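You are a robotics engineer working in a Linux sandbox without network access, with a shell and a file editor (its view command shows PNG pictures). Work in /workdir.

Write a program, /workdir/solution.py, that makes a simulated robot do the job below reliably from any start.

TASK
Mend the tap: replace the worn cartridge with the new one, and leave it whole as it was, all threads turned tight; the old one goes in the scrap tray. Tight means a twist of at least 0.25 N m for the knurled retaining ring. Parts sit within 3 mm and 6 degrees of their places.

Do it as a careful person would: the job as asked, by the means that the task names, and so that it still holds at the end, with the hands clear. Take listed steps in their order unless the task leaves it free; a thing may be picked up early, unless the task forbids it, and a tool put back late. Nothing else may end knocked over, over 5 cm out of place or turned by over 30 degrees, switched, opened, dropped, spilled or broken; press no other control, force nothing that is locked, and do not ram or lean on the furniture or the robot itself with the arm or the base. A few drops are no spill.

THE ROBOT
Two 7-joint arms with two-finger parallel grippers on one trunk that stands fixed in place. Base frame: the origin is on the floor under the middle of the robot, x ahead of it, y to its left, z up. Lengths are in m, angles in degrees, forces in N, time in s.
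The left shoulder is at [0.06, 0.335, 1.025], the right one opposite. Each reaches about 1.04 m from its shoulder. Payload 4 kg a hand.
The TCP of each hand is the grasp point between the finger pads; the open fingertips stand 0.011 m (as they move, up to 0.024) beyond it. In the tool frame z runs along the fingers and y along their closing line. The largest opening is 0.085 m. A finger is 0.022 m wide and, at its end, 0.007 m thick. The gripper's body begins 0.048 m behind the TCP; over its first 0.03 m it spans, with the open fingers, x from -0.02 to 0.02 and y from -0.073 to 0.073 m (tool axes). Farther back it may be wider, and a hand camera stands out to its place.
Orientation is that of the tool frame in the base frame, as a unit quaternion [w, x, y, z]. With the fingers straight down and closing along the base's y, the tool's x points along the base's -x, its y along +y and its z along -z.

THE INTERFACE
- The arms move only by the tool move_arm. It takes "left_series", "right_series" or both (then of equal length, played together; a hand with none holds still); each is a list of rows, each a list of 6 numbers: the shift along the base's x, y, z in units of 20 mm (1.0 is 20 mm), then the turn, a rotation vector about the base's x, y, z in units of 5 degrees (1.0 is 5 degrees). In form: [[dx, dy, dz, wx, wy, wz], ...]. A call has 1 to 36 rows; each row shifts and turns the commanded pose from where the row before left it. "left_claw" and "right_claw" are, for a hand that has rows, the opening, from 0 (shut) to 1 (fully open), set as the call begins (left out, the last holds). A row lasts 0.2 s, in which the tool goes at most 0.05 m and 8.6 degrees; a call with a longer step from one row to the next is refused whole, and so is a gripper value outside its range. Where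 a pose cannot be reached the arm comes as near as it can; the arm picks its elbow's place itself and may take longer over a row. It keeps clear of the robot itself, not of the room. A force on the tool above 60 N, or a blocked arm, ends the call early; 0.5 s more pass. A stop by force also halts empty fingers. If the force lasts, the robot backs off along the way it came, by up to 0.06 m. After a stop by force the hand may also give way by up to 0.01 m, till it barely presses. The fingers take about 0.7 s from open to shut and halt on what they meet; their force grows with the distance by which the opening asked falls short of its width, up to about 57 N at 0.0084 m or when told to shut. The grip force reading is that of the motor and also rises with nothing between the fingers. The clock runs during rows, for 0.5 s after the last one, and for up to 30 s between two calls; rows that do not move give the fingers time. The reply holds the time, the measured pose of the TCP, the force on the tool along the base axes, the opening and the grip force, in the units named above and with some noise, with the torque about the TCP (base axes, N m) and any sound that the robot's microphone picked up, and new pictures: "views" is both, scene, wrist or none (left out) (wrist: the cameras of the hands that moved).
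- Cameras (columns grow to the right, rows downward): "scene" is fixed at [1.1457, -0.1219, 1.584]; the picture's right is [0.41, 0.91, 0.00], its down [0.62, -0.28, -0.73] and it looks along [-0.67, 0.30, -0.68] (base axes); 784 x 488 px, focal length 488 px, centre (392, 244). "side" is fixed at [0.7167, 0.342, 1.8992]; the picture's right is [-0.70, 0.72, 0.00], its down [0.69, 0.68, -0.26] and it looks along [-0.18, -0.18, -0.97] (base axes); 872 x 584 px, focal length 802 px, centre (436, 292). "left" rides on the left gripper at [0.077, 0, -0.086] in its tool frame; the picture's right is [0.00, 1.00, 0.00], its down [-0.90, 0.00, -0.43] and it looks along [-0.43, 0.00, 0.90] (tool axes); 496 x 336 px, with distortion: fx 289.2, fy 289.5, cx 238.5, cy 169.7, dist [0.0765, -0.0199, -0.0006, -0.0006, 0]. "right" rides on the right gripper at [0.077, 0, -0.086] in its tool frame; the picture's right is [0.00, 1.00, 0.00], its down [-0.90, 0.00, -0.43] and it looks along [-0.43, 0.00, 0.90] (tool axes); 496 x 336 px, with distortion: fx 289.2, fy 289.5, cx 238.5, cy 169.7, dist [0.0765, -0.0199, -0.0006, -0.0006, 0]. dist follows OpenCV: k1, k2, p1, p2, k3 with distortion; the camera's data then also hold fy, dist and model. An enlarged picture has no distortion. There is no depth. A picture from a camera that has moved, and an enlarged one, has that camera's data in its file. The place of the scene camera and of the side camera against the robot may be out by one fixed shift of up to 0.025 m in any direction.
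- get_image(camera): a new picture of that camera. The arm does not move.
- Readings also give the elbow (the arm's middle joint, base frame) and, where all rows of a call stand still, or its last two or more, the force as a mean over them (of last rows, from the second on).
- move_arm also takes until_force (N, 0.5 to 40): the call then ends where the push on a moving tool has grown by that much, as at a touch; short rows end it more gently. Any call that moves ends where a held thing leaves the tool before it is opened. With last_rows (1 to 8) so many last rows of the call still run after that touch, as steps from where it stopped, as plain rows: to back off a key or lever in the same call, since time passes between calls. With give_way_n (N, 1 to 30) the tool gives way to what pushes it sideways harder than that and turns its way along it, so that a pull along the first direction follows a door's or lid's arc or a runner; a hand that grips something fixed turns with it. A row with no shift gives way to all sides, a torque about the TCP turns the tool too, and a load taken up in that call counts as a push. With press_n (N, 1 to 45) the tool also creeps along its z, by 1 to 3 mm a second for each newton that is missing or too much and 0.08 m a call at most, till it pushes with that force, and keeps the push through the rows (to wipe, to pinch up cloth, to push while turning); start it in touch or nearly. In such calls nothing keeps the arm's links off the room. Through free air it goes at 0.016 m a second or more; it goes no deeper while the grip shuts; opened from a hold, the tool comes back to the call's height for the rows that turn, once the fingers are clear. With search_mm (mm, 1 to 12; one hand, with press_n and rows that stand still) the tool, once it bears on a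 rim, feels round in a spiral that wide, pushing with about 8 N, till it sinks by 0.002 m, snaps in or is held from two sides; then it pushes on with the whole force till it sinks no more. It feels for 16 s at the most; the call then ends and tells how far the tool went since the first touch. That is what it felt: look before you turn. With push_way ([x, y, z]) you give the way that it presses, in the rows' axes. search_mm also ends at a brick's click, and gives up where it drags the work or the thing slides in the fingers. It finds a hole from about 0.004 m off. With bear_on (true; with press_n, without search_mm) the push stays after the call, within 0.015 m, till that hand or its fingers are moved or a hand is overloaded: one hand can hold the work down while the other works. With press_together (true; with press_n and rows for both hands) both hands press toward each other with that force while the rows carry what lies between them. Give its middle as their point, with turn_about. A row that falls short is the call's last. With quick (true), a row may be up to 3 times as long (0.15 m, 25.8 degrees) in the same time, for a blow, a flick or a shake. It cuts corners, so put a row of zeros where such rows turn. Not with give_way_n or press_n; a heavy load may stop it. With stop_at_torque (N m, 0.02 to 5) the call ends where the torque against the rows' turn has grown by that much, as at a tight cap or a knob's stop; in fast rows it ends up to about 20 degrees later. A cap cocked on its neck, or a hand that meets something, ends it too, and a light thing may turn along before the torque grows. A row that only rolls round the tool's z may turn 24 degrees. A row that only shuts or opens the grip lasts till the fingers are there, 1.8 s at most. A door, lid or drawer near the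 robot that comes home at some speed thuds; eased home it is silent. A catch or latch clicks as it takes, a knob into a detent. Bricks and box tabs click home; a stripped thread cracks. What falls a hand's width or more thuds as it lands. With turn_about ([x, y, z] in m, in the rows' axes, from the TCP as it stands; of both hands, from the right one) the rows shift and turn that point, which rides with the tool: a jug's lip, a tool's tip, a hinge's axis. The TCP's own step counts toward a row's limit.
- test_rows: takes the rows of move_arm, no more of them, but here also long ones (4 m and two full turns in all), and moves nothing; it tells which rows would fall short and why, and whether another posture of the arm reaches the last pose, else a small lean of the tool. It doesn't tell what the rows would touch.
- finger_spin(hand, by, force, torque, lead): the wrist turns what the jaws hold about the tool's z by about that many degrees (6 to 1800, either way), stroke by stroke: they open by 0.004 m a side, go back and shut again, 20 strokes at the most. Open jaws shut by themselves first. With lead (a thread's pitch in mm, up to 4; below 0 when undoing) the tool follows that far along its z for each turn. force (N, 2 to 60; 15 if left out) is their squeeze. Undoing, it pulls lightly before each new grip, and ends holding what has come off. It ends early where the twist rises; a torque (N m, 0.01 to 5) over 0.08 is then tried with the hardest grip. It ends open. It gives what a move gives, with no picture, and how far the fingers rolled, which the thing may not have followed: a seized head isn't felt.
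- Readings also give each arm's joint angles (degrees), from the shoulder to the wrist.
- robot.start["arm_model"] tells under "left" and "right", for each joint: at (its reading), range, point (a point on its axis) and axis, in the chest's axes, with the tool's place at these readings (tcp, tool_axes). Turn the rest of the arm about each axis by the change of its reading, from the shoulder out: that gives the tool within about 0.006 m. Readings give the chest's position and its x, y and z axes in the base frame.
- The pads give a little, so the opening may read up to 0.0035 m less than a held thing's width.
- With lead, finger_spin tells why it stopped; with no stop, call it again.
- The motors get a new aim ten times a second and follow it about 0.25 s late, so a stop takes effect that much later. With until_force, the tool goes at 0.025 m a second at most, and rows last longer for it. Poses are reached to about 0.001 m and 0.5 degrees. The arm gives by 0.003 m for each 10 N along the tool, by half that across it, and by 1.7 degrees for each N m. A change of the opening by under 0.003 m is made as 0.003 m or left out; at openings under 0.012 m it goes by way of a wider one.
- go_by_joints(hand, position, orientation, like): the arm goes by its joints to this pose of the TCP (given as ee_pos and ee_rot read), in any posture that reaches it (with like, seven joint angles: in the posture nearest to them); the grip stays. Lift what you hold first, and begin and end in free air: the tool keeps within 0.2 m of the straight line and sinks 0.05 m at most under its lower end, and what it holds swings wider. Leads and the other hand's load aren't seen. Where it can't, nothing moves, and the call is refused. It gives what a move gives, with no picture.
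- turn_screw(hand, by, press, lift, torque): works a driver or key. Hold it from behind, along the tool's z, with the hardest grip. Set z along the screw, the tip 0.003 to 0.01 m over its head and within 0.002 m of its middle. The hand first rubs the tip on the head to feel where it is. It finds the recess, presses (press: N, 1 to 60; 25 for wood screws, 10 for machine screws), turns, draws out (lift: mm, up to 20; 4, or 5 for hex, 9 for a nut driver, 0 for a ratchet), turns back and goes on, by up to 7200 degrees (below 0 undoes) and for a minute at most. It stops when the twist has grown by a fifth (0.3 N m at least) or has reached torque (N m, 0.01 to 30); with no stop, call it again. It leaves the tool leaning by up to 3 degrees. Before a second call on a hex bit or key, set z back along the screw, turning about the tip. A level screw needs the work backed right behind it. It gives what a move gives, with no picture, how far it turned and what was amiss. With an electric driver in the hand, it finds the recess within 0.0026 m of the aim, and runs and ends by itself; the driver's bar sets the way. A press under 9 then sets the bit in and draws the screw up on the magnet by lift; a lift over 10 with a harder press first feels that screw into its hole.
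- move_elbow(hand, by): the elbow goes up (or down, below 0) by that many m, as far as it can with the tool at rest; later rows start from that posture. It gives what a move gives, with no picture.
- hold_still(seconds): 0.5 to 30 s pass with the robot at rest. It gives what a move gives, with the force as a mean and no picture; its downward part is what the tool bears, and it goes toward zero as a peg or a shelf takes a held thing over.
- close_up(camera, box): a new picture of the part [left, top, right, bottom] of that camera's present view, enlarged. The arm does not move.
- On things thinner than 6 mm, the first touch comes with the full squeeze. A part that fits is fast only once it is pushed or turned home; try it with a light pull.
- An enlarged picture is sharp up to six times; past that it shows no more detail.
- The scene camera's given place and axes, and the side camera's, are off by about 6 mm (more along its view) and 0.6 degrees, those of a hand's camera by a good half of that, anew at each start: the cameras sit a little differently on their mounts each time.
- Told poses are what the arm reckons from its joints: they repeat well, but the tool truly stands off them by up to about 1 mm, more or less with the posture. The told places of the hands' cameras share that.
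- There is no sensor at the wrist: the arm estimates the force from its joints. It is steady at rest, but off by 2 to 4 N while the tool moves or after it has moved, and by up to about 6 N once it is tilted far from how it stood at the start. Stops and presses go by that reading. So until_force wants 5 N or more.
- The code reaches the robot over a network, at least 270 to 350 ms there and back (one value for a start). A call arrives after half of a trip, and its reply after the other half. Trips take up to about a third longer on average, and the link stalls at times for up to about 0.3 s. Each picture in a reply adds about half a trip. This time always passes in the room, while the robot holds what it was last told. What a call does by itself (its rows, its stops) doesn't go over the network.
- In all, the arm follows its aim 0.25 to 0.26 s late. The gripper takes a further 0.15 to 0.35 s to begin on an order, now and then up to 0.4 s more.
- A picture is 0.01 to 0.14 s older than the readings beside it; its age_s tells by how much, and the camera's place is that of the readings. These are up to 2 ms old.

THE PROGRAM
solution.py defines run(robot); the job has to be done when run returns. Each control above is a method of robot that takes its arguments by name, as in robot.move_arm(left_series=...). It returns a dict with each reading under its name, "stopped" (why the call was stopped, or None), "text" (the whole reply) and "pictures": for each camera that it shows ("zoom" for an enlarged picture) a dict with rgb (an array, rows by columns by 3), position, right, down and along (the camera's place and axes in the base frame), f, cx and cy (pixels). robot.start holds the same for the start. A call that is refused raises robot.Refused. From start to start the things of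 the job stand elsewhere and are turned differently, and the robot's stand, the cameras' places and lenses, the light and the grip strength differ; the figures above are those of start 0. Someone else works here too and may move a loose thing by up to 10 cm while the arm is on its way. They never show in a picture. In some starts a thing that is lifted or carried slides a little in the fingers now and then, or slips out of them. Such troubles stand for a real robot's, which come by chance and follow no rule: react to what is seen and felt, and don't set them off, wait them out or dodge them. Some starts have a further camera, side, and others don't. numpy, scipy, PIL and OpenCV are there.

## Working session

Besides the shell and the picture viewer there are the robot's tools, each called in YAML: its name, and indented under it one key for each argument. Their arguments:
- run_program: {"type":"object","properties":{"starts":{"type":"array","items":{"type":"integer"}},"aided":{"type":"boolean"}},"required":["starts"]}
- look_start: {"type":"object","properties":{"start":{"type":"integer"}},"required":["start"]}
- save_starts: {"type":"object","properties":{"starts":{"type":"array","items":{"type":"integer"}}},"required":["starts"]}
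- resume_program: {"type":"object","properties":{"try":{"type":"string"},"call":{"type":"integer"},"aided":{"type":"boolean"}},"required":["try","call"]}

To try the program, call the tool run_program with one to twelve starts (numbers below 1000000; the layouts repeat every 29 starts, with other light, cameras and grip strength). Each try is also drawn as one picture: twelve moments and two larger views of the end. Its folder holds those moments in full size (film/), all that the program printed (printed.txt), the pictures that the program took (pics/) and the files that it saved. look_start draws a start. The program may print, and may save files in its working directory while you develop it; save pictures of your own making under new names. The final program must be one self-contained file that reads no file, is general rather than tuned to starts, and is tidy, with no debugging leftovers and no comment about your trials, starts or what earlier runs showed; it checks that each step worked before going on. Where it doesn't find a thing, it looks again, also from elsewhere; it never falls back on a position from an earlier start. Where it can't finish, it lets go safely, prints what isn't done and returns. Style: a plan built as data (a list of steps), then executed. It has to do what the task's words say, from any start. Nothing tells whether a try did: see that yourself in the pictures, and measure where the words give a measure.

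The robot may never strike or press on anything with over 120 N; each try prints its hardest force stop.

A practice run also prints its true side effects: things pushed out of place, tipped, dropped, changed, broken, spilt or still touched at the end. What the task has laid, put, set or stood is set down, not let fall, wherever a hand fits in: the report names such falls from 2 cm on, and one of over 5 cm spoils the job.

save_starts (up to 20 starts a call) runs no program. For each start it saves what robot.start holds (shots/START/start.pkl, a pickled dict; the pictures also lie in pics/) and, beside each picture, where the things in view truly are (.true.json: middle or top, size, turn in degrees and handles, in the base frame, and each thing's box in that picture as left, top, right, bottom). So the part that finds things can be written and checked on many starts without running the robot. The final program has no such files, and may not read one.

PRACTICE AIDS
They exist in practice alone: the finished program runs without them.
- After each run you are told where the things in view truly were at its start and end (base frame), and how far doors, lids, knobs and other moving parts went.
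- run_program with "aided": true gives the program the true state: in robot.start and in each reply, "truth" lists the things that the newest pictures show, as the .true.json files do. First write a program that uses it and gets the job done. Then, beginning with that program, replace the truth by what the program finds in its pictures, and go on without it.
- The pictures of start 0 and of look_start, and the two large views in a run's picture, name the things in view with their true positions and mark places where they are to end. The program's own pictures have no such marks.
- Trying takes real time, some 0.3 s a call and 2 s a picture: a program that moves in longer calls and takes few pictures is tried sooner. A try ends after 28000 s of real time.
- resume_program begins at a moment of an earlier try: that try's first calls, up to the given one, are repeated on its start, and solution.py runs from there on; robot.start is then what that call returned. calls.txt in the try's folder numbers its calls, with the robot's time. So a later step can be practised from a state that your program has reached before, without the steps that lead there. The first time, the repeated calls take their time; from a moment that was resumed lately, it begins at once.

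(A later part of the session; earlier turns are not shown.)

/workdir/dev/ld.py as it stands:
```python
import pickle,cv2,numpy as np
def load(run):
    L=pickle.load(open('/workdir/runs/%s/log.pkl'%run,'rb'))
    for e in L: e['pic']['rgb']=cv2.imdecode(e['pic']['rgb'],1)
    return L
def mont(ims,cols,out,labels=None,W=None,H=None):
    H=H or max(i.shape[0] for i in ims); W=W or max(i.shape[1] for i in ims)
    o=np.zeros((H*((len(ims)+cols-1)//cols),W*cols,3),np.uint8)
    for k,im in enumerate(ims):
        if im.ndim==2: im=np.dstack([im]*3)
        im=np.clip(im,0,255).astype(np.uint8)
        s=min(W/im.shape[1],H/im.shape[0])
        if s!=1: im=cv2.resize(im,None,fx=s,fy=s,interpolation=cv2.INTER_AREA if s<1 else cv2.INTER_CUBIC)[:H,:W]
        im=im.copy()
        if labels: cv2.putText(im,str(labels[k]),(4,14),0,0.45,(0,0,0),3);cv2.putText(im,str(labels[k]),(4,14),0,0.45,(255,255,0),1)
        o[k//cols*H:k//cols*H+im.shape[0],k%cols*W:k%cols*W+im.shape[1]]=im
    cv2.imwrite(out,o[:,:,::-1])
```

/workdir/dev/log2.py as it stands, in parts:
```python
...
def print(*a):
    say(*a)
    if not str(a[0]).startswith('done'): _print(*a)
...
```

```bash
cd /workdir; sed -n 698,1000p dev/p4.py
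```

```text
    def let_go(self, pose):
        """Open the fingers on a part that rests at a pose, and draw them away."""
        part, self.held = self.held, None
        self.poses[part] = pose
        self.arm.grip(part.width + PLAY)
        self.arm.move(backed_off(self.arm.aim, 0.04), pace=0.012)
        self.rise()

    def set_down(self, pose, over=0.02):
        """Lower the held part till it rests at a pose, and let go of it."""
        arm, tool = self.arm, self.tool_for(pose)
        arm.move(raised(tool, 0.06))
        met = arm.feel_to(raised(tool, over), 0.005)
        for _ in range(2):
            if not met or arm.pose[2, 3] > tool[2, 3] + 0.003:
                met = arm.feel_to(raised(tool, -0.01))
        if not met or arm.pose[2, 3] > tool[2, 3] + over:
            self.ground.avoid(self.held.middle(pose))
            raise Trouble(f"the {self.held.name} does not come to rest at the right height")
        self.let_go(self.held.settled(pose))

    def places(self, points):
        """Poses in which the held part can be set down at these points, and the wrist's twist for each."""
        index, twists = grid(range(len(points)), np.arange(-120, 121, 30)).T.astype(int)
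        resting = self.held.resting(leant(0, setting_lean(self.held, self.in_hand)[0]) @ self.in_hand[:3, :3])
        return upright(points[index], self.arm.linkage.azimuth(points[index]) + 180 + twists) @ resting, twists

    def remoteness(self, points):
        """How much each point is too near the bench's edge, or too far from the tap and the arm."""
        return (0.3 * lack(self.ground.inland(points), 0.18) + 0.08 * norm(points - spot(self.tap), axis=1)
                + 0.15 * lack(0.6, self.reach_to(points)))

    def choose_place(self):
        """A pose on bare bench for the held part, with room for the hand."""
        part, left = self.held, setting_lean(self.held, self.in_hand)[1]
        points = self.ground.points[::8, ::8].reshape(-1, 3)
        reach = self.reach_to(points)
        points = points[(self.ground.room(points) > 0.032) & (reach > 0.36) & (reach < 0.72)]
        if not len(points):
            raise Trouble("there is no room on the bench")
        poses, twists = self.places(points)
        tools, points = self.tool_for(poses), part.middle(poses)
        room = self.ground.room(carried(poses, part.shape.points[::6])).min(1)
        others = [self.tray] + [pose for other, pose in self.poses.items() if other is not part]
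        alone = np.min([norm((points - spot(pose))[:, :2], axis=1) for pose in others], 0)
        costs = (self.crowding(tools, part, AXIAL + VERTICAL) + lack(room, 0.045) + 5 * lack(room, 0.012)
                 + 0.3 * lack(alone, 0.13) + 3 * lack(alone, 0.075) + self.remoteness(points) + 0.00005 * abs(twists))
        for anywhere, index in itertools.product((part is WORN or not left, True), np.argsort(costs)[:400]):
            if self.reaches(tools[index]) and (anywhere or self.can_turn_up(part, poses[index], left)):
                return poses[index]
        raise Trouble("there is no room within reach")

    def can_turn_up(self, part, pose, left):
        """Whether a part that lies at a pose, so many quarter turns from upright, can be turned further."""
        pose = part.settled(pose)
        choice = self.choose_grasp(part, pose)
        return choice is not None and turning_cost(part, pose, *choice) < 0.12 * left

    def put_on_bench(self):
        for _ in range(3):
            pose = self.choose_place()
            self.carry(self.tool_for(pose))
            room = self.ground.room(self.held.middle(pose))
            self.ground.add(self.arm.look(), self.rods())
            if self.ground.room(self.held.middle(pose)) > min(room - 0.008, 0.045):
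                break
        self.set_down(pose)

    def put_down_here(self):
        """Lower the held part onto whatever is under it, and let go of it."""
        self.arm.feel_to(raised(self.arm.aim, self.bench - self.arm.aim[2, 3]), 0.005)
        self.fallen.add(self.held)
        self.let_go(self.arm.pose @ self.in_hand)

    def recover(self, trouble, put_down):
        """Get into a state from which a step can begin again: with the hand empty and high."""
        arm, part = self.arm, self.held
        if arm is None:
            return
        arm.aim = arm.pose
        if part is not None and (isinstance(trouble, Slip) or arm.opening < part.width - 0.008):
            self.held, self.poses[part] = None, arm.pose @ self.in_hand
            self.fallen.add(part)
        if self.held is not None:
            put_down(self)
            return
        arm.play([STILL] * 4, max(arm.opening + 0.012, 0.07))
        if arm.pose[2, 3] < self.bench + 0.06:
            arm.move(backed_off(arm.aim, HOVER), pace=0.012)
        self.rise()


# ---------------------------------------------------------------- the steps

def find_tap(job):
    """Pick out the tap from afar, then make sure of it from above with the nearer hand."""
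    def nearer(pose):
        return min(job.arms, key=lambda arm: norm(spot(pose) - arm.linkage.shoulder))

    def hover_over(pose):
        if job.arm not in (None, nearer(pose)):
            job.arm.rest()
        job.arm = nearer(pose)
        job.arm.swing_to(job.facing(spot(pose), job.outward(pose), 0.31))

    for arm in job.arms:
        arm.rest()
    views = [View(job.robot.get_image(camera="scene")["pictures"]["scene"])] + [arm.look() for arm in job.arms]
    views += [View(picture) for name, picture in job.robot.start["pictures"].items() if name == "side"]
    guesses = ranked([match_tap(view, np.array([0.55, 0, job.bench]), 0.5) for view in views])
    guesses += [upright([0.52, y, job.bench]) for y in (0.12, -0.12, 0.4, -0.4)]
    for index, guess in enumerate(guesses):
        reach = norm((spot(guess) - nearer(guess).linkage.shoulder)[:2])
        if not 0.35 < reach < 0.75 or any(apart(guess, other) < 0.05 for other in guesses[:index]):
            continue
        hover_over(guess)
        view = job.arm.look()
        pose, share = refine([view], TAP, match_tap(view, spot(guess), 0.25)[1], np.array([0.01, 0.01, 0.01, 0, 0, 3]),
                             (0.008, 0.005, 0.003, 0.002))
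        if share > 0.6:
            if nearer(pose) is not job.arm:
                hover_over(pose)
            job.tap, job.bench = pose, pose[2, 3]
            return
    raise Trouble("the tap is not to be seen")


def measure_tap(job):
    """Look at the tap from all round: that gives its axis, the bench's height and how the camera truly sits."""
    top, middle = point_of(job.tap, 0.1), job.outward(job.tap)
    views = [job.look_at(top, middle + twist, height, lean) for twist, height, lean in
             ((-120, 0.28, 12), (-85, 0.22, -14), (0, 0.25, 0), (85, 0.22, 14), (120, 0.28, -12))]
    play = np.array([0.005, 0.005, 0.005, 0, 0, 2])
    pose = frame(np.mean([spot(match_tap(view, spot(job.tap), 0.03)[1]) for view in views], 0), job.tap[:3, :3])
    pose, _ = refine(views, TAP, pose, play, (0.016, 0.012, 0.009, 0.006, 0.004, 0.002), MOUNT_PLAY)
    pose, share = refine(views, WHOLE_TAP, pose, play + [0, 0, 0, 0.1, 0.1, 0], (0.002, 0.001, 0.001), MOUNT_PLAY)
    if share < 0.7:
        job.arm.mount[:] = 0
        job.track_tap(views[-1])
        raise Trouble("the views of the tap do not agree")
    job.tap, job.bench = pose, pose[2, 3]
    job.poses = {part: job.on_tap(part.seat) for part in (HANDLE, RING, WORN)}
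    job.ground, job.old_views = Ground(pose, views), views


def find_loose_things(job):
    """Find the new cartridge and the scrap tray, and map the bare bench."""
    views = []
    for view in job.looks_round(spot(job.tap)):
        views.append(view)
        if job.tray is None:
            job.tray = next(iter(tray_patches(view, spot(job.tap), 0.48)), None)
        if NEW not in job.poses:
            any(job.find(view, NEW, guess) for guess in blue_patches(view, spot(job.tap), 0.48))
    if job.tray is None or NEW not in job.poses:
        raise Trouble("the new cartridge and the scrap tray are not both to be seen")
    job.old_views, job.old_rods = job.old_views + views, job.rods()
    for view in job.old_views:
        job.ground.add(view, job.old_rods)


def put_aside(job, part):
    for _ in range(4):
        job.pick_up(part)
        job.put_on_bench()
        pose = job.locate(part, yaw_and_lean(job.arm.pose)[0])
        if is_standing(pose) and not job.is_on_tap(pose):
            return
    raise Trouble(f"the {part.name} does not stand on the bench")


def scrap(job, part):
    job.find_tray()
    if not job.is_seated(part, job.poses[part]):
        pose = job.locate(part)
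        if job.is_in_tray(part, pose) and (job.blocked or job.choose_grasp(part, pose) is None):
            job.blocked.clear()
            return
    job.pick_up(part)
    poses, twists = job.places(point_of(job.tray, TRAY_FLOOR)[None])
    costs = job.crowding(job.tool_for(poses), part, AXIAL + VERTICAL) + 0.0002 * np.abs(twists)
    pose = next((pose for pose in poses[np.argsort(costs)] if job.reaches(job.tool_for(pose))), None)
    if pose is None:
        raise Trouble("the scrap tray is out of reach")
    job.carry(job.tool_for(pose))
    if job.tray_cover(job.arm.look()) > 0.35:
        raise Trouble("the scrap tray is no longer where it was seen")
    job.set_down(pose)
    if job.tray_cover(job.find_tray()) <= 0.08:
        raise Trouble(f"the {part.name} is not in the tray")


def line_up(job, part, yaw):
    """Hang the held part straight over its seat, by how it is seen to lie in the fingers."""
    arm = job.arm
    job.carry(job.tool_for(job.on_tap(part.free, yaw)))
    for _ in range(3):
        arm.move(job.tool_for(job.on_tap(part.free, yaw)))
        view, expected = arm.look(), arm.pose @ job.in_hand
        if not job.track_tap(view):
            raise Trouble("the tap is not to be seen")
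        score, pose = held_pose(view, job.enlarge(view, part, expected), part, expected)
        if score > 0.5:
            job.in_hand = inverse(arm.pose) @ pose
        if score <= 0.5 or tilt_of(pose) < 3:
            arm.move(job.tool_for(job.on_tap(part.free, yaw)))
            return
    raise Trouble(f"the {part.name} does not hang straight")


def set_on(job, part):
    """Carry a part to the tap, and lower it into place by touch."""
    arm, yaw = job.arm, None if part is HANDLE else job.outward(job.tap)
    job.take(part, job.on_tap(part.seat, yaw))
    line_up(job, part, yaw)
    seated = job.tool_for(job.on_tap(part.seat, yaw))

    def is_high():
        return arm.pose[2, 3] > seated[2, 3] + part.proud

    for _ in range(2):
        if is_high():
            arm.feel_to(raised(seated, -0.004))
    if is_high():
        arm.play([STILL] * 2, press_n=10, search_mm=5, push_way=[0, 0, -1])
    if is_high():
        raise Trouble(f"the {part.name} does not go down into its place")
    job.let_go(job.on_tap(part.seat, yaw))
    if job.inspect(part) > part.proud:
        raise Trouble(f"the {part.name} stands too high")
    if part is HANDLE and abs(wrap(yaw_of(job.poses[part]) - yaw_of(job.tap))) > 3:
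        raise Trouble("the lever does not point along the spout")


def straddle_ring(job, height, twist):
    """Bring the open fingers round the ring, at a height over its seat and a twist of the wrist."""
    tool = grasp_pose(RING, job.on_tap(RING.seat + height), job.outward(job.tap) + twist, 0)
    if job.arm.pose[2, 3] > tool[2, 3] + 0.05:
        job.travel(job.overhead(tool), RING.width + 0.016)
        job.arm.move(raised(tool, 0.05))
        if job.arm.feel_to(tool, 0.005) and job.arm.feel_to(tool):
            raise Trouble("the fingers met something on their way to the ring")
    job.arm.move(tool, RING.width + 0.016)


def screw_down(job):
    """Start the ring on its thread under a light push, and spin it down to its seat."""
    arm, height = job.arm, job.inspect(RING)
    for _ in range(4):
        straddle_ring(job, height, 90)
        if height > HOME:
            job.shut_on(RING)
            arm.shift(yaw=-160, rows=14, press_n=8)
            arm.grip(RING.width + 0.016)
            straddle_ring(job, height - 0.0005, 70)
        for _ in range(3):
            if arm.spin(by=1200, force=30, lead=1000 * PITCH, torque=0.3):
                break
        height = job.inspect(RING)
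        if height < HOME:
            return
    raise Trouble("the ring does not run down its thread")


def tighten(job):
    """Turn the ring on degree by degree, to twice the twist asked for, or as far as the fingers hold it."""
    arm, twists = job.arm, [0.0] * 6
    straddle_ring(job, 0, 70)
    idle = arm.torque
    job.shut_on(RING)
    for wanted in np.linspace(2.2, 1.2, 50) * TIGHT:
        arm.shift(yaw=-1)
        twists = twists[1:] + [arm.torque - idle]
        if np.mean(twists) > wanted:
            break
    else:
        raise Trouble("the ring does not come tight")
    arm.grip(RING.width + 0.016)
    if job.inspect(RING) > HOME:
        raise Trouble("the ring is tight, but not down on its seat")
    print(f"the ring holds a twist of {np.mean(twists):.2f} N m")


def press_home(job):
    """Press on the handle's top with shut fingers till it snaps onto the stem."""
    arm = job.arm
    job.inspect(HANDLE)
    top = frame(point_of(job.tap, HANDLE.seat + 0.034 + fingertips(0)), attitude(job.outward(job.tap)))
    job.travel(job.overhead(top), 0)
    arm.move(raised(top, 0.012))
    arm.feel_to(raised(top, -0.004))
    heard = len(arm.sounds)
    for _ in range(24):
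        if arm.shift(-0.0015) or "snap" in arm.sounds[heard:] or arm.reading("ft_force")[2] > 51:
            break
    arm.move(raised(top, 0.012), pace=0.002)
    if job.inspect(HANDLE) > HOME or arm.sounds[-1:] != ["snap"]:
        raise Trouble("the handle has not snapped home")


def stand_clear(job):
    job.travel(job.facing(spot(job.tap), job.outward(job.tap), 0.33), FULL_OPENING)
    job.arm.rest()
```

```bash
cd /workdir; ls runs/056_start3020 | head -20; cat runs/056_start3020/printed.txt; sed -n 1,400p runs/056_start3020/calls.txt | cut -c1-200 | awk 'NR>=150 && NR<=260' | head -5; cat dev/p2c.py; cat dev/mp.py
```

```text
calls.txt
film
film.png
pics
printed.txt
solution.py
done: find the tap
done: measure the tap
done: find the new cartridge and the scrap tray
done: pull the handle off
done: unscrew the ring
done: put the worn cartridge in the scrap tray
put the new cartridge in: it slipped out of the fingers
put the new cartridge in: the new cartridge is not to be seen
put the new cartridge in: the new cartridge is not to be seen
put the new cartridge in: the new cartridge is not to be seen
put the new cartridge in: the new cartridge is not to be seen
put the new cartridge in: the new cartridge is not to be seen
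put the new cartridge in: the new cartridge is not to be seen
put the new cartridge in: the new cartridge is not to be seen
put the new cartridge in: the new cartridge is not to be seen
put the new cartridge in: the new cartridge is not to be seen
put the new cartridge in: the new cartridge is not to be seen
put the new cartridge in: the new cartridge is not to be seen
not done: put the new cartridge in; set the ring on; screw the ring down; tighten the ring; set the handle on; press the handle home; take the hands clear
150 326.6 s get_image
151 327.1 s close_up
152 328.6 s move_arm
153 331.8 s move_arm
154 333.4 s move_arm
import sys,os,re
run=sys.argv[1]; P=sorted(int(f.split('_')[0]) for f in os.listdir(f'/workdir/runs/{run}/pics') if f.endswith('png') and not f.startswith('000'))
C=[int(l.split()[0]) for l in open(f'/workdir/runs/{run}/calls.txt') if 'get_image' in l or 'close_up' in l]
print(len(P),len(C),{p:c for p,c in zip(P,C) if str(p) in sys.argv[2:]})
"""montage of a run's pictures: mp.py RUN n n n ..."""
import sys,glob; sys.path[:0]=['/workdir/dev']
from ld import *
ims=[];lab=[]
for a in sys.argv[1:]:
    if 'start' in a: run=a; continue
    f=glob.glob(f'/workdir/runs/{run}/pics/{int(a):03d}_*.png')[0]; ims.append(cv2.imread(f)[...,::-1]); lab.append(run[4:]+' '+a)
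mont(ims,3 if len(ims)<10 else 4,'/tmp/v/m.png',lab,W=496 if len(ims)<10 else 372,H=336 if len(ims)<10 else 252)
```

```bash
cd /workdir; ls runs/056_start3020/pics | grep png | tr '\n' ' ' | cut -c1-1500; echo; sed -n 140,175p runs/056_start3020/calls.txt; python3 dev/mp.py 056_start3020 0 171 172 183 184 195
```

```text
000_left.png 000_right.png 000_scene.png 000_side.png 005_scene.png 006_left.png 007_right.png 010_left.png 012_left.png 015_left.png 018_left.png 020_left.png 023_left.png 026_left.png 028_left.png 031_left.png 032_zoom.png 035_left.png 037_left.png 040_left.png 042_left.png 045_left.png 046_zoom.png 049_left.png 050_zoom.png 062_left.png 074_left.png 075_zoom.png 077_left.png 078_zoom.png 082_left.png 083_zoom.png 1001_left.png 1002_zoom.png 1006_left.png 1008_left.png 1010_left.png 1012_left.png 1014_left.png 1016_left.png 1019_left.png 1021_left.png 1023_left.png 1025_left.png 1027_left.png 1029_left.png 1031_left.png 1032_zoom.png 1034_left.png 1035_zoom.png 1038_left.png 1039_zoom.png 1041_left.png 1042_zoom.png 1045_left.png 1046_zoom.png 1048_left.png 1049_zoom.png 1052_left.png 1053_zoom.png 1055_left.png 1056_zoom.png 1059_left.png 1060_zoom.png 1062_left.png 1063_zoom.png 1066_left.png 1067_zoom.png 1069_left.png 1070_zoom.png 1072_left.png 1073_zoom.png 1075_left.png 1076_zoom.png 1078_left.png 1079_zoom.png 136_left.png 145_left.png 146_zoom.png 150_left.png 152_left.png 153_zoom.png 156_left.png 157_zoom.png 166_left.png 176_left.png 178_left.png 179_zoom.png 183_left.png 184_zoom.png 195_left.png 197_left.png 199_left.png 201_left.png 204_left.png 207_left.png 209_left.png 211_left.png 213_left.png 216_left.png 218_left.png 220_left.png 222_left.png 223_zoom.png 227_left.png 228_zoom.png 230_left.png 231_zoom.png 234_left.png 235_zoom.png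 238_left.png 239_zoom.

140 312.6 s move_arm
141 314.6 s move_arm
142 316.0 s move_arm
143 318.3 s move_arm
144 318.6 s get_image
145 320.8 s move_arm
146 321.1 s get_image
147 321.6 s close_up
148 324.5 s move_arm
149 326.3 s move_arm
150 326.6 s get_image
151 327.1 s close_up
152 328.6 s move_arm
153 331.8 s move_arm
154 333.4 s move_arm
155 335.5 s move_arm
156 337.2 s move_arm
157 339.0 s move_arm
158 341.5 s move_arm
159 343.3 s move_arm
160 346.1 s move_arm
161 346.4 s get_image
162 348.9 s move_arm
163 349.2 s get_image
164 352.6 s move_arm
165 352.9 s get_image
166 356.4 s move_arm
167 356.7 s get_image
168 359.1 s move_arm
169 359.4 s get_image
170 364.8 s move_arm
171 366.0 s move_arm
172 366.4 s get_image
173 369.2 s move_arm
174 369.6 s get_image
175 372.1 s move_armTraceback (most recent call last):
  File "/workdir/dev/mp.py", line 7, in <module>
    f=glob.glob(f'/workdir/runs/{run}/pics/{int(a):03d}_*.png')[0]; ims.append(cv2.imread(f)[...,::-1]); lab.append(run[4:]+' '+a)
      ~~~~~~~~~~~~~~~~~~~~~~~~~~~~~~~~~~~~~~~~~~~~~~~~~~~~~~~~~^^^
IndexError: list index out of range
```

```bash
cd /workdir; python3 dev/mp.py 056_start3020 0 176 178 183 195 197; cat runs/056_start3020/pics/183_left.json; ls runs/056_start3020/film
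```

```text
{"position": [0.3182, -0.1654, 1.0578], "right": [-0.8982, 0.4396, 0.0], "down": [0.3971, 0.8113, 0.4292], "along": [0.1887, 0.3855, -0.9033], "f": 289.2, "cx": 238.5, "cy": 169.7, "fy": 289.5, "dist": [0.0765, -0.0199, -0.0006, -0.0006, 0], "model": "radial", "age_s": 0.026}00_0s.png
01_57s.png
02_113s.png
03_233s.png
04_359s.png
05_586s.png
06_850s.png
07_1072s.png
08_1334s.png
09_1881s.png
10_2353s.png
11_2877s.png
```

View /tmp/v/m.png

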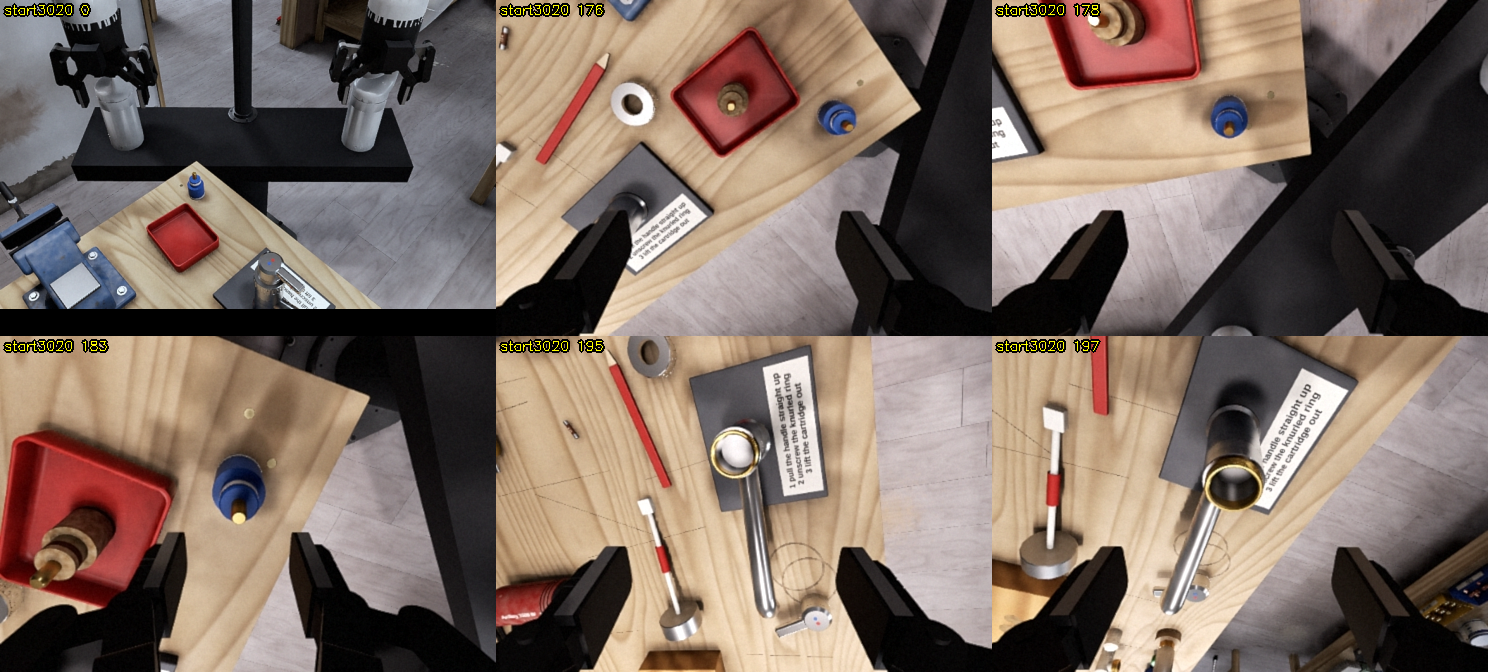

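```bash
cd /workdir; cat dev/mk.sh; cat dev/rs.py; cat dev/resume.txt; cat dev/log.py; sed -n 1000,1100p dev/p4.py
```

```text
#!/bin/sh
cd /workdir
if [ "$1" = final ]; then cat dev/p1.py dev/p2.py dev/p3.py dev/p4.py > solution.py
else cat dev/p1.py dev/p2.py dev/p3.py dev/p4.py $1 dev/log.py dev/log2.py > solution.py; fi
python -c "import solution"; cat dev/p1.py dev/p2.py dev/p3.py dev/p4.py > /tmp/final.py; python dev/undef.py /tmp/final.py


# ---- resume harness (practice only)
import pickle as _p2
_RUN,_CALL=open('/workdir/dev/resume.txt').read().split()[:2]
_S=_p2.load(open(f'/workdir/runs/{_RUN}/states.pkl','rb'))[int(_CALL)]
_PARTS={p.name:p for p in (HANDLE,RING,WORN,NEW)}
_init=Job.__init__
def _resumed(j,robot):
    _init(j,robot); robot.n=int(_CALL)
    j.arm=[a for a in j.arms if a.name==_S['arm']][0]; j.arm.mount[:]=_S['mount']; j.arm.sounds=list(_S['sounds'])
    j.homes=dict(_S.get('homes',{}))
    j.tap,j.tray=_S['tap'],_S['tray']; j.poses={_PARTS[n]:x for n,x in _S['poses'].items()}
    g=j.ground=Ground.__new__(Ground); vars(g).update(_S['ground']); j.bench=g.centre[2]
    side=span(g.HALF,g.STEP); g.points=(g.centre+grid(side,side,[0])).reshape(len(side),len(side),3)
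    g.votes=g.votes.astype('f8'); g.vote(0); j.fallen={_PARTS[n] for n in _S.get('fallen',[])}
    j.blocked=list(_S['blocked']); j.old_rods=_S['old_rods']
    j.old_views=[View(p,j.arm.mount,t,0.085) for p,t in _p2.load(open(f'/workdir/runs/{_RUN}/old.pkl','rb'))]
Job.__init__=_resumed
_names=[s[1].__name__+(' '+s[2].name if len(s)>2 else '') for s in PLAN]
PLAN[:]=PLAN[_names.index(_S['step']):]
_X=open('/workdir/dev/resume.txt').read().split()[2:]
if _X:
    def _resumed2(j,robot):
        _resumed(j,robot); p=_PARTS[_X[0].replace('_',' ')]; j.fallen.add(p); j.poses[p]=upright([float(_X[1]),float(_X[2]),j.bench+0.06])
    Job.__init__=_resumed2
if 'ONE' in _X: del PLAN[1:]
052_start1012 33 handle 0.50 0.52 ONE


# ---- practice logging (not part of the final program)
import pickle as _pk, time as _tm
_LOG=[]; _TRUE={}; _TAG=['']
class _Spy:
    def __init__(s,robot):
        s._r=robot; s.Refused=robot.Refused; s.start=dict(robot.start); s.n=0; s.last={}
        if 'arm_model' not in s.start:
            s.start['arm_model']=_pk.load(open('/workdir/shots/0/start.pkl','rb'))['arm_model']
        s._keep('start',{},robot.start)
    def _keep(s,name,k,r):
        T={t['name']:t for t in r.get('truth',[])}; _TRUE.update(T)
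        if 'clock' in r and 'left_ee_pos' in r: s.last={a:b for a,b in r.items() if a not in('pictures','truth','arm_model')}
        for c,p in r.get('pictures',{}).items():
            q=dict(p); q['rgb']=cv2.imencode('.png',p['rgb'])[1]
            _LOG.append(dict(n=s.n,tag=_TAG[0],cam=k.get('camera',c),zoom=c=='zoom',pic=q,truth=T,reply=s.last))
    def __getattr__(s,name):
        f=getattr(s._r,name)
        def g(**k):
            s.n+=1
            try: r=f(**k)
            except s.Refused as e:
                _CALLS.append('%d %s REFUSED %s'%(s.n,name,e)); raise
            s._keep(name,k,r)
            h=k.get('hand') or ('left' if 'left_series' in k else 'right' if 'right_series' in k else None)
            if h and h+'_ee_pos' in r:
                P=frame(r[h+'_ee_pos'],Rotation.from_quat(np.roll(r[h+'_ee_rot'],-1)).as_matrix()); y,l=yaw_and_lean(P)
                ex=[l_[:110] for l_ in r['text'].split('\n') if not l_.startswith(('clock','left_','right_','chest','left joints allow','right joints allow')) and 'changed by as much' not in l_]
                o={a:(np.round(np.sum(b,0)*[20,20,20,5,5,5],1).tolist() if 'series' in a else round(b,3) if isinstance(b,float) else b) for a,b in k.items() if a not in('hand','position','orientation','like')}
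                _CALLS.append('%d t%.0f %s %s -> %s y%.1f l%.1f F%s Tz%.2f w%.4f g%.0f j3 %.0f %s'%(s.n,r['clock'],name[:9],' '.join('%s=%s'%(a.split('_')[-1],b) for a,b in o.items()),r[h+'_ee_pos'],wrap(y),norm(l),r[h+'_ft_force'],r[h+'_wrist_torque'][2],r[h+'_width'],r[h+'_grip_force'],r[h+'_joint angles'][2],ex or ''))
            else: _CALLS.append('%d %s %s [pic %d]'%(s.n,name,k.get('camera',''),len(_LOG)-1))
            return r
        return g
_CALLS=[]
def say(*a):
    t=' '.join(str(x) for x in a); _CALLS.append('# '+t)
_run=run
def run(robot):
    try: _run(_Spy(robot))
    finally:
        _pk.dump(_LOG,open('log.pkl','wb')); open('trace.txt','w').write('\n'.join(_CALLS)+'\n')
    job.arm.rest()


PLAN = [
    ("find the tap", find_tap),
    ("measure the tap", measure_tap),
    ("find the new cartridge and the scrap tray", find_loose_things),
    ("pull the handle off", put_aside, HANDLE),
    ("unscrew the ring", put_aside, RING),
    ("put the worn cartridge in the scrap tray", scrap, WORN),
    ("put the new cartridge in", set_on, NEW),
    ("set the ring on", set_on, RING),
    ("screw the ring down", screw_down),
    ("tighten the ring", tighten),
    ("set the handle on", set_on, HANDLE),
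    ("press the handle home", press_home),
    ("take the hands clear", stand_clear),
]
TRIES = 12


def attempt(job, action, *details):
    """Do an action; give the trouble that it met, or None."""
    try:
        action(job, *details)
    except (Trouble, job.robot.Refused) as trouble:
        return trouble
    return None


def run(robot):
    job = Job(robot)
    for index, (name, action, *details) in enumerate(PLAN):
        for _ in range(TRIES):
            trouble = attempt(job, action, *details)
            if trouble is None:
                print(f"done: {name}")
                break
            for put_down in [Job.put_on_bench] * 3 + [Job.put_down_here]:
                print(f"{name}: {trouble}")
                trouble = attempt(job, Job.recover, trouble, put_down)
                if trouble is None:
                    break
        else:
            if job.ground is not None:
                attempt(job, stand_clear)
            print("not done: " + "; ".join(step[0] for step in PLAN[index:]))
            return
```

```bash
cd /workdir; cat dev/p3.py
```

```text
# ---------------------------------------------------------------- arms

FULL_OPENING = 0.085
GIVE = 1.7  # degrees that the arm gives for each N m
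STILL = [0.0] * 6


def attitude(yaw, lean=(0, 0, 0)):
    """Fingers down, turned by yaw and then leant; the camera stands on the side opposite to yaw."""
    return turn(lean) @ turn(np.multiply.outer(yaw, UP)) @ FINGERS_DOWN


def leant(yaw, lean):
    """The attitude at a yaw, leant about the closing line so that the fingers point to the camera's side."""
    return attitude(yaw, lean * heading(yaw + 90))


def yaw_and_lean(pose):
    hinge = np.cross(-UP, pose[:3, 2])
    lean = hinge / max(norm(hinge), 1e-9) * np.degrees(np.arctan2(norm(hinge), -pose[2, 2]))
    return bearing(turn(-lean) @ pose[:3, 1]) - 90, lean


class Linkage:
    """An arm's joints, to tell which poses it reaches with its elbow up."""

    def __init__(self, start, name):
        model, chest = start["arm_model"][name], frame(start["chest position"], np.transpose(start["chest axes"]))
        self.rest, self.limits = np.array(model["at"], float), np.array(model["range"], float)
        self.points = carried(chest, model["point"])
        self.axes = np.array(model["axis"]) @ chest[:3, :3].T
        self.axes /= norm(self.axes, axis=1, keepdims=True)
        self.tool = chest @ frame(model["tcp"], Rotation.from_matrix(np.transpose(model["tool_axes"])).as_matrix())
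        _, points, axes = self.chain(np.zeros(7))
        self.shoulder, self.swing, self.roll = points[1], np.sign(axes[0, 2]), np.sign(axes[6, 2])

    def chain(self, angles):
        pose, points, axes = np.eye(4), [], []
        for point, axis, spin in zip(self.points, self.axes, turn(self.axes * (angles - self.rest)[:, None])):
            points.append(pose[:3, :3] @ point + pose[:3, 3])
            axes.append(pose[:3, :3] @ axis)
            pose = pose @ frame(point - spin @ point, spin)
        return pose @ self.tool, np.array(points), np.array(axes)

    def azimuth(self, point):
        return bearing(point - self.shoulder)

    def twist(self, pose):
        """How far the wrist is turned from its middle, where the camera is on the far side."""
        return wrap(yaw_and_lean(pose)[0] - self.azimuth(spot(pose)) - 180)

    def posture(self, goal):
        """Joint angles for a pose, with the elbow bent and no joint near its stop, or None."""
        low, high = self.limits[:, 0] + 5, self.limits[:, 1] - 5
        angles = np.array([self.swing * self.azimuth(spot(goal)), 30, 0, 60, 0, 90, -self.roll * self.twist(goal)])
        for _ in range(30):
            angles = np.clip(angles, low, high)
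            pose, points, axes = self.chain(angles)
            error = np.r_[spot(goal) - spot(pose), 0.3 * np.radians(turn_between(pose[:3, :3], goal[:3, :3]))]
            if norm(error) < 3e-4:
                return angles if angles[3] > 14 else None
            effect = np.r_[np.cross(axes, spot(pose) - points).T, 0.3 * axes.T] * [1, 1, 0, 1, 1, 1, 1]
            change = np.degrees(effect.T @ np.linalg.solve(effect @ effect.T + 1e-4 * np.eye(6), error))
            angles = angles + change * min(1, 20 / np.abs(change).max())
        return None


class Arm:
    """One arm with its gripper and camera. aim is the pose that it was last told to take."""

    def __init__(self, robot, name):
        self.robot, self.name, self.reply = robot, name, robot.start
        self.linkage = Linkage(robot.start, name)
        self.aim = self.pose
        self.mount = np.zeros(6)
        self.sounds = []

    def reading(self, name):
        return np.array(self.reply[f"{self.name}_{name}"])

    @property
    def pose(self):
        return frame(self.reading("ee_pos"), Rotation.from_quat(np.roll(self.reading("ee_rot"), -1)).as_matrix())

    @property
    def opening(self):
        return float(self.reading("width"))

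    @property
    def torque(self):
        """The torque on the tool about the vertical: the mean of what is read and of what the arm's give tells."""
        return (self.reading("wrist_torque")[2] + turn_between(self.aim[:3, :3], self.pose[:3, :3])[2] / GIVE) / 2

    def note(self, reply, aim=None):
        """Keep a reply's readings and sounds, and tell why its call was stopped."""
        self.reply = reply
        self.aim = self.pose if aim is None or reply["stopped"] or "out of reach" in reply["text"] else aim
        for line in reply["text"].splitlines():
            if line.startswith("heard:"):
                self.sounds += re.findall("snap|pop", line)
        if "left the tool" in reply["text"]:
            raise Slip("it slipped out of the fingers")
        return reply["stopped"]

    def play(self, rows, opening=None, **options):
        rows, aim = np.array(rows, float), self.aim
        for row in rows:
            aim = frame(spot(aim) + 0.02 * row[:3], turn(5 * row[3:]) @ aim[:3, :3])
        options[f"{self.name}_series"] = rows.tolist()
        if opening is not None:
            options[f"{self.name}_claw"] = float(min(opening / FULL_OPENING, 1.0))
        return self.note(self.robot.move_arm(**options), None if "press_n" in options else aim)

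    def grip(self, opening):
        self.play([STILL], opening)

    def shift(self, rise=0.0, yaw=0.0, rows=1, **options):
        """Rise and turn from the present aim, and let the tool settle."""
        return self.play([[0, 0, rise / 0.02 / rows, 0, 0, yaw / 5 / rows]] * rows + [STILL], **options)

    def spin(self, **options):
        return self.note(self.robot.finger_spin(hand=self.name, **options))

    def go(self, goal, pace, opening=None, **options):
        """Play the rows to goal, turning the wrist the way its joint allows; tell why they were stopped."""
        start, linkage = self.aim, self.linkage
        (yaw, lean), (_, end_lean) = yaw_and_lean(start), yaw_and_lean(goal)
        twist = -linkage.roll * self.reading("joint angles")[6]
        twist += wrap(linkage.twist(start) - twist)
        swing = linkage.twist(goal) - twist + wrap(linkage.azimuth(spot(goal)) - linkage.azimuth(spot(start)))
        way = spot(goal) - spot(start)
        count = int(np.ceil(max(1, norm(way) / pace, np.hypot(swing, norm(end_lean - lean)) / 8)))
        axes = [attitude(yaw + swing * t, lean + (end_lean - lean) * t) for t in np.linspace(0, 1, count + 1)]
        rows = [np.r_[way / count / 0.02, turn_between(a, b) / 5] for a, b in zip(axes, axes[1:])] + [STILL]
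        for first in range(0, len(rows), 36):
            stopped = self.play(rows[first:first + 36], opening, **options)
            if stopped:
                return stopped
        return None

    def move(self, goal, opening=None, pace=0.03, slack=0.004):
        """Go straight to a pose through free air, or to within slack of it. If something is in the way, go back."""
        start = self.aim
        if np.allclose(goal, start, atol=1e-4) and (opening is None or abs(opening - self.opening) < 0.002):
            return
        for _ in range(3):
            stopped = self.go(goal, pace, opening)
            if stopped:
                self.go(start, pace)
                raise Trouble(f"the arm was stopped: {stopped}")
            if norm(spot(self.pose) - spot(goal)) < 0.002 and norm(turn_between(self.pose[:3, :3], goal[:3, :3])) < 1.2:
                return
            self.aim = self.pose
        if norm(spot(self.pose) - spot(goal)) > slack:
            raise Shortfall("the arm does not get to its pose")

    def feel_to(self, goal, pace=0.002):
        """Go slowly toward a pose; tell whether something was met on the way."""
        return bool(self.go(goal, pace, until_force=7))

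    def swing_to(self, goal):
        """Go to a pose by the joints, into the posture with the elbow up."""
        angles = self.linkage.posture(goal)
        if angles is None:
            raise Trouble("the pose is out of reach")
        quaternion = np.roll(Rotation.from_matrix(goal[:3, :3]).as_quat(), 1)
        stopped = self.note(self.robot.go_by_joints(hand=self.name, position=spot(goal).tolist(),
                                                    orientation=quaternion.tolist(), like=angles.tolist()))
        if stopped:
            raise Trouble(f"the arm was stopped: {stopped}")

    def lift_elbow(self):
        """Bring the elbow back up if long turns of the wrist have swung it aside."""
        if abs(self.reading("joint angles")[2]) > 45:
            self.note(self.robot.move_elbow(hand=self.name, by=0.2))

    def rest(self):
        """Stand the hand high at its own side, with the camera toward the work."""
        side = np.sign(self.linkage.shoulder[1])
        self.swing_to(frame([0.30, 0.50 * side, 1.24], leant(-55 * side, -20)))

    def view(self, picture):
        return View(picture, self.mount, self.pose, self.opening)

    def look(self):
        return self.view(self.robot.get_image(camera=self.name)["pictures"][self.name])

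    def enlarge(self, view, point, half):
        """An enlarged picture of what lies within half of a point in the present view."""
        size = np.array(view.rgb.shape[1::-1])
        reach = np.clip(half * view.scale(point) * size / size[1], size / 12, size / 2)
        middle = np.clip(view.project(point), reach, size - reach)
        box = np.r_[middle - reach, middle + reach].astype(int).tolist()
        return self.view(self.robot.close_up(camera=self.name, box=box)["pictures"]["zoom"])
```

```bash
cd /workdir; cat > solution.py <<'E'
def run(robot):
    print(robot.start["text"][:1500])
    robot.get_image(camera="scene")
    robot.get_image(camera="left")
E
```

```text
(no output)
```

resume_program:
  try: "056_start3020"
  call: 158

```text
start 3020: the program ran to its end; ended at 343 s after 2 calls; force stops 0; side effects: mixer tap new on the floor; picture: runs/057_start3020/film.png
truly, at the start (base frame, m): new cartridge middle [0.352, -0.096, 0.885], turned -146.0 degrees; knurled retaining ring middle [0.612, 0.053, 0.962], turned -135.0 degrees; mixer handle middle [0.626, 0.068, 0.991], turned -135.0 degrees; mixer tap scrap top [0.471, -0.112, 0.854], turned -140.0 degrees; vice jaw middle [0.53, -0.347, 0.931], slid to 0.03 (shut 0.0, open 0.06); scrap tray middle [0.471, -0.112, 0.864], turned -140.0 degrees; vice handle middle [0.471, -0.406, 0.925], turned to 1800.0 degrees (shut 0.0, open 3600.0); mixer tap middle [0.637, 0.1, 0.912], turned -135.0 degrees; flat pencil middle [0.673, -0.078, 0.853], turned -127.0 degrees; 13 amp plug fuse middle [0.735, -0.155, 0.853], turned -115.0 degrees
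truly, at the end (base frame, m): new cartridge middle [0.331, -0.453, 0.018], turned 38.0 degrees; knurled retaining ring middle [0.592, -0.095, 0.86], turned -124.0 degrees; mixer handle middle [0.773, 0.253, 0.867], turned 155.0 degrees; worn cartridge middle [0.473, -0.11, 0.889], turned -154.0 degrees; mixer tap scrap top [0.471, -0.111, 0.854], turned -140.0 degrees; scrap tray middle [0.471, -0.111, 0.864], turned -140.0 degrees; mixer tap middle [0.637, 0.1, 0.912], turned -135.0 degrees; vice jaw middle [0.53, -0.347, 0.931], slid to 0.03 (shut 0.0, open 0.06); flat pencil middle [0.673, -0.078, 0.853], turned -127.0 degrees; vice handle middle [0.471, -0.406, 0.925], turned to 1800.0 degrees (shut 0.0, open 3600.0); 13 amp plug fuse middle [0.735, -0.155, 0.853], turned -115.0 degrees; handles drawer middle [0.716, 0.01, 0.723], slid to 0.0 (shut 0.0, open 0.359); appliance test button middle [0.796, -0.322, 0.905], slid to -0.0 (shut 0.0, open 0.004); appliance tester switch middle [0.832, -0.28, 0.902], turned to -0.0 degrees (shut 0.0, open 24.0)
truly, parts that move: vice jaw slides from 0 (shut) to 60 (open) mm: 30 at the start, 30 to 30 on the way, 30 at the end; vice handle turns from 0 (shut) to 3600 (open) degrees: 1800 at the start, 1800 to 1800 on the way, 1800 at the end; handles drawer slides from 0 (shut) to 359 (open) mm: 0 at the start, 0 to 0 on the way, 0 at the end; appliance tester switch turns from 0 (shut) to 24 (open) degrees: -0 at the start, -0 to -0 on the way, -0 at the end; appliance test button slides from 0 (shut) to 4 (open) mm: -0 at the start, -0 to -0 on the way, -0 at the end; abrasives drawer slides from 0 (shut) to 359 (open) mm: 0 at the start, 0 to 0 on the way, 0 at the end; hinges drawer slides from 0 (shut) to 359 (open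) mm: 0 at the start, 0 to 0 on the way, 0 at the end
clock: 341.5
left_ee_pos: [0.4486, -0.0973, 1.0215]
left_ee_rot: [0.008, -0.655, 0.754, -0.038]
left_ft_force: [1.8, -0.8, -0.4]
left_mean force: [1.83, -0.76, -0.46]
left_wrist_torque: [0.42, 0.25, 0.2]
left_width: 0.0696
left_grip_force: 0.1
left_joint angles: [50.4, 35.1, 4.7, 62.0, -2.0, 78.6, 51.7]
left_elbow: [0.2189, 0.1471, 1.3689]
right_ee_pos: [0.3, -0.5, 1.2397]
right_ee_rot: [0.153, -0.457, 0.873, 0.079]
right_ft_force: [-0.6, 0.4, 0.4]
right_mean force: [-0.63, 0.37, 0.4]
right_wrist_torque: [0.17, -0.01, 0.09]
right_width: 0.0851
right_grip_force: 0.1
right_joint angles: [-50.3, 1.3, 5.1, 73.0, -20.1, 111.6, -75.9]
right_elbow: [0.062, -0.341, 1.4449]
left joints allow a turn about the tool's z of: [140.0, -250.0]
chest position: [0.0, 0.0002, 1.0248]
chest axes: [[1.0, 0.0, 0.0], [0.0, 1.0, 0.0], [0.0, 0.0, 1.0]]
heard: thud
```

```bash
cd /workdir; sh dev/mk.sh final; cmp solution.py dev/old/final_056.py && echo same; cat runs/056_start3005/printed.txt; ls runs/056_start3005/pics | grep png | sed 's/.png//; s/_right/r/; s/_left/l/; s/_zoom/z/' | sort -n | tr '\n' ' ' | cut -c1-1600
```

```text
unused local corners in rectangle
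unused local pose in errors
unused local middle in fit_freely
unused local half in fit_freely
unused local pad in held_pose
unused local slides in held_pose
unused local yaw in go
unused local swept in crowding
unused local play in find
unused local heights in find
unused local things in close_looks
unused local eye in close_looks
unused local scale in genexpr
unused local top in measure_tap
unused local middle in measure_tap
unused globals ['run']
unused methods []
long lines []
same
done: find the tap
done: measure the tap
done: find the new cartridge and the scrap tray
done: pull the handle off
done: unscrew the ring
done: put the worn cartridge in the scrap tray
done: put the new cartridge in
set the ring on: the ring does not go down into its place
set the ring on: it slipped out of the fingers
done: set the ring on
done: screw the ring down
the ring holds a twist of 0.54 N m
done: tighten the ring
set the handle on: it slipped out of the fingers
done: set the handle on
done: press the handle home
done: take the hands clear
000_scene 000_side 000l 000r 005_scene 006l 007r 010l 012l 015l 018l 020l 023l 026l 028l 031l 033l 034z 037l 039l 043l 044z 047l 049z 060l 071l 072z 074l 075z 079l 080z 133l 144l 145z 147l 150l 151z 154l 155z 164l 174l 176l 177z 181l 182z 192l 193z 200l 201z 204l 205z 208l 209z 219l 220z 230l 233l 244l 245z 248l 249z 259l 261l 263l 265l 267l 270l 272l 274l 276l 278l 280l 283l 284z 286l 287z 289l 290z 293l 294z 304l 305z 313l 314z 316l 317z 331l 332z 348l 350z 352l 353z 357l 358z 367l 369l 372l 374l 376l 378l 380l 382l 384l 386l 389l 392l 393z 395l 396z 398l 399z 401l 402z 404l 405z 407l 408z 412l 413z 415l 416z 418l 419z 422l 423z 425l 426z 428l 429z 432l 433z 435l 436z 438l 439z 442l 443z 445l 446z 449l 450z 453l 454z 456l 457z 459l 460z 462l 463z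 465l 466z 468l 469z 474l 475z 483l 492l 493z 496l 497z 506l 515l 516z 519l 520z 527l 538l 539z 542l 543z 552l 553z 561l 562z 564l 565z 584l 585z 
```

```bash
cd /workdir; python3 dev/mp.py 056_start3005 200 201 204 205 208 209 219 220 230 233 244 245
```

```text
(no output)
```

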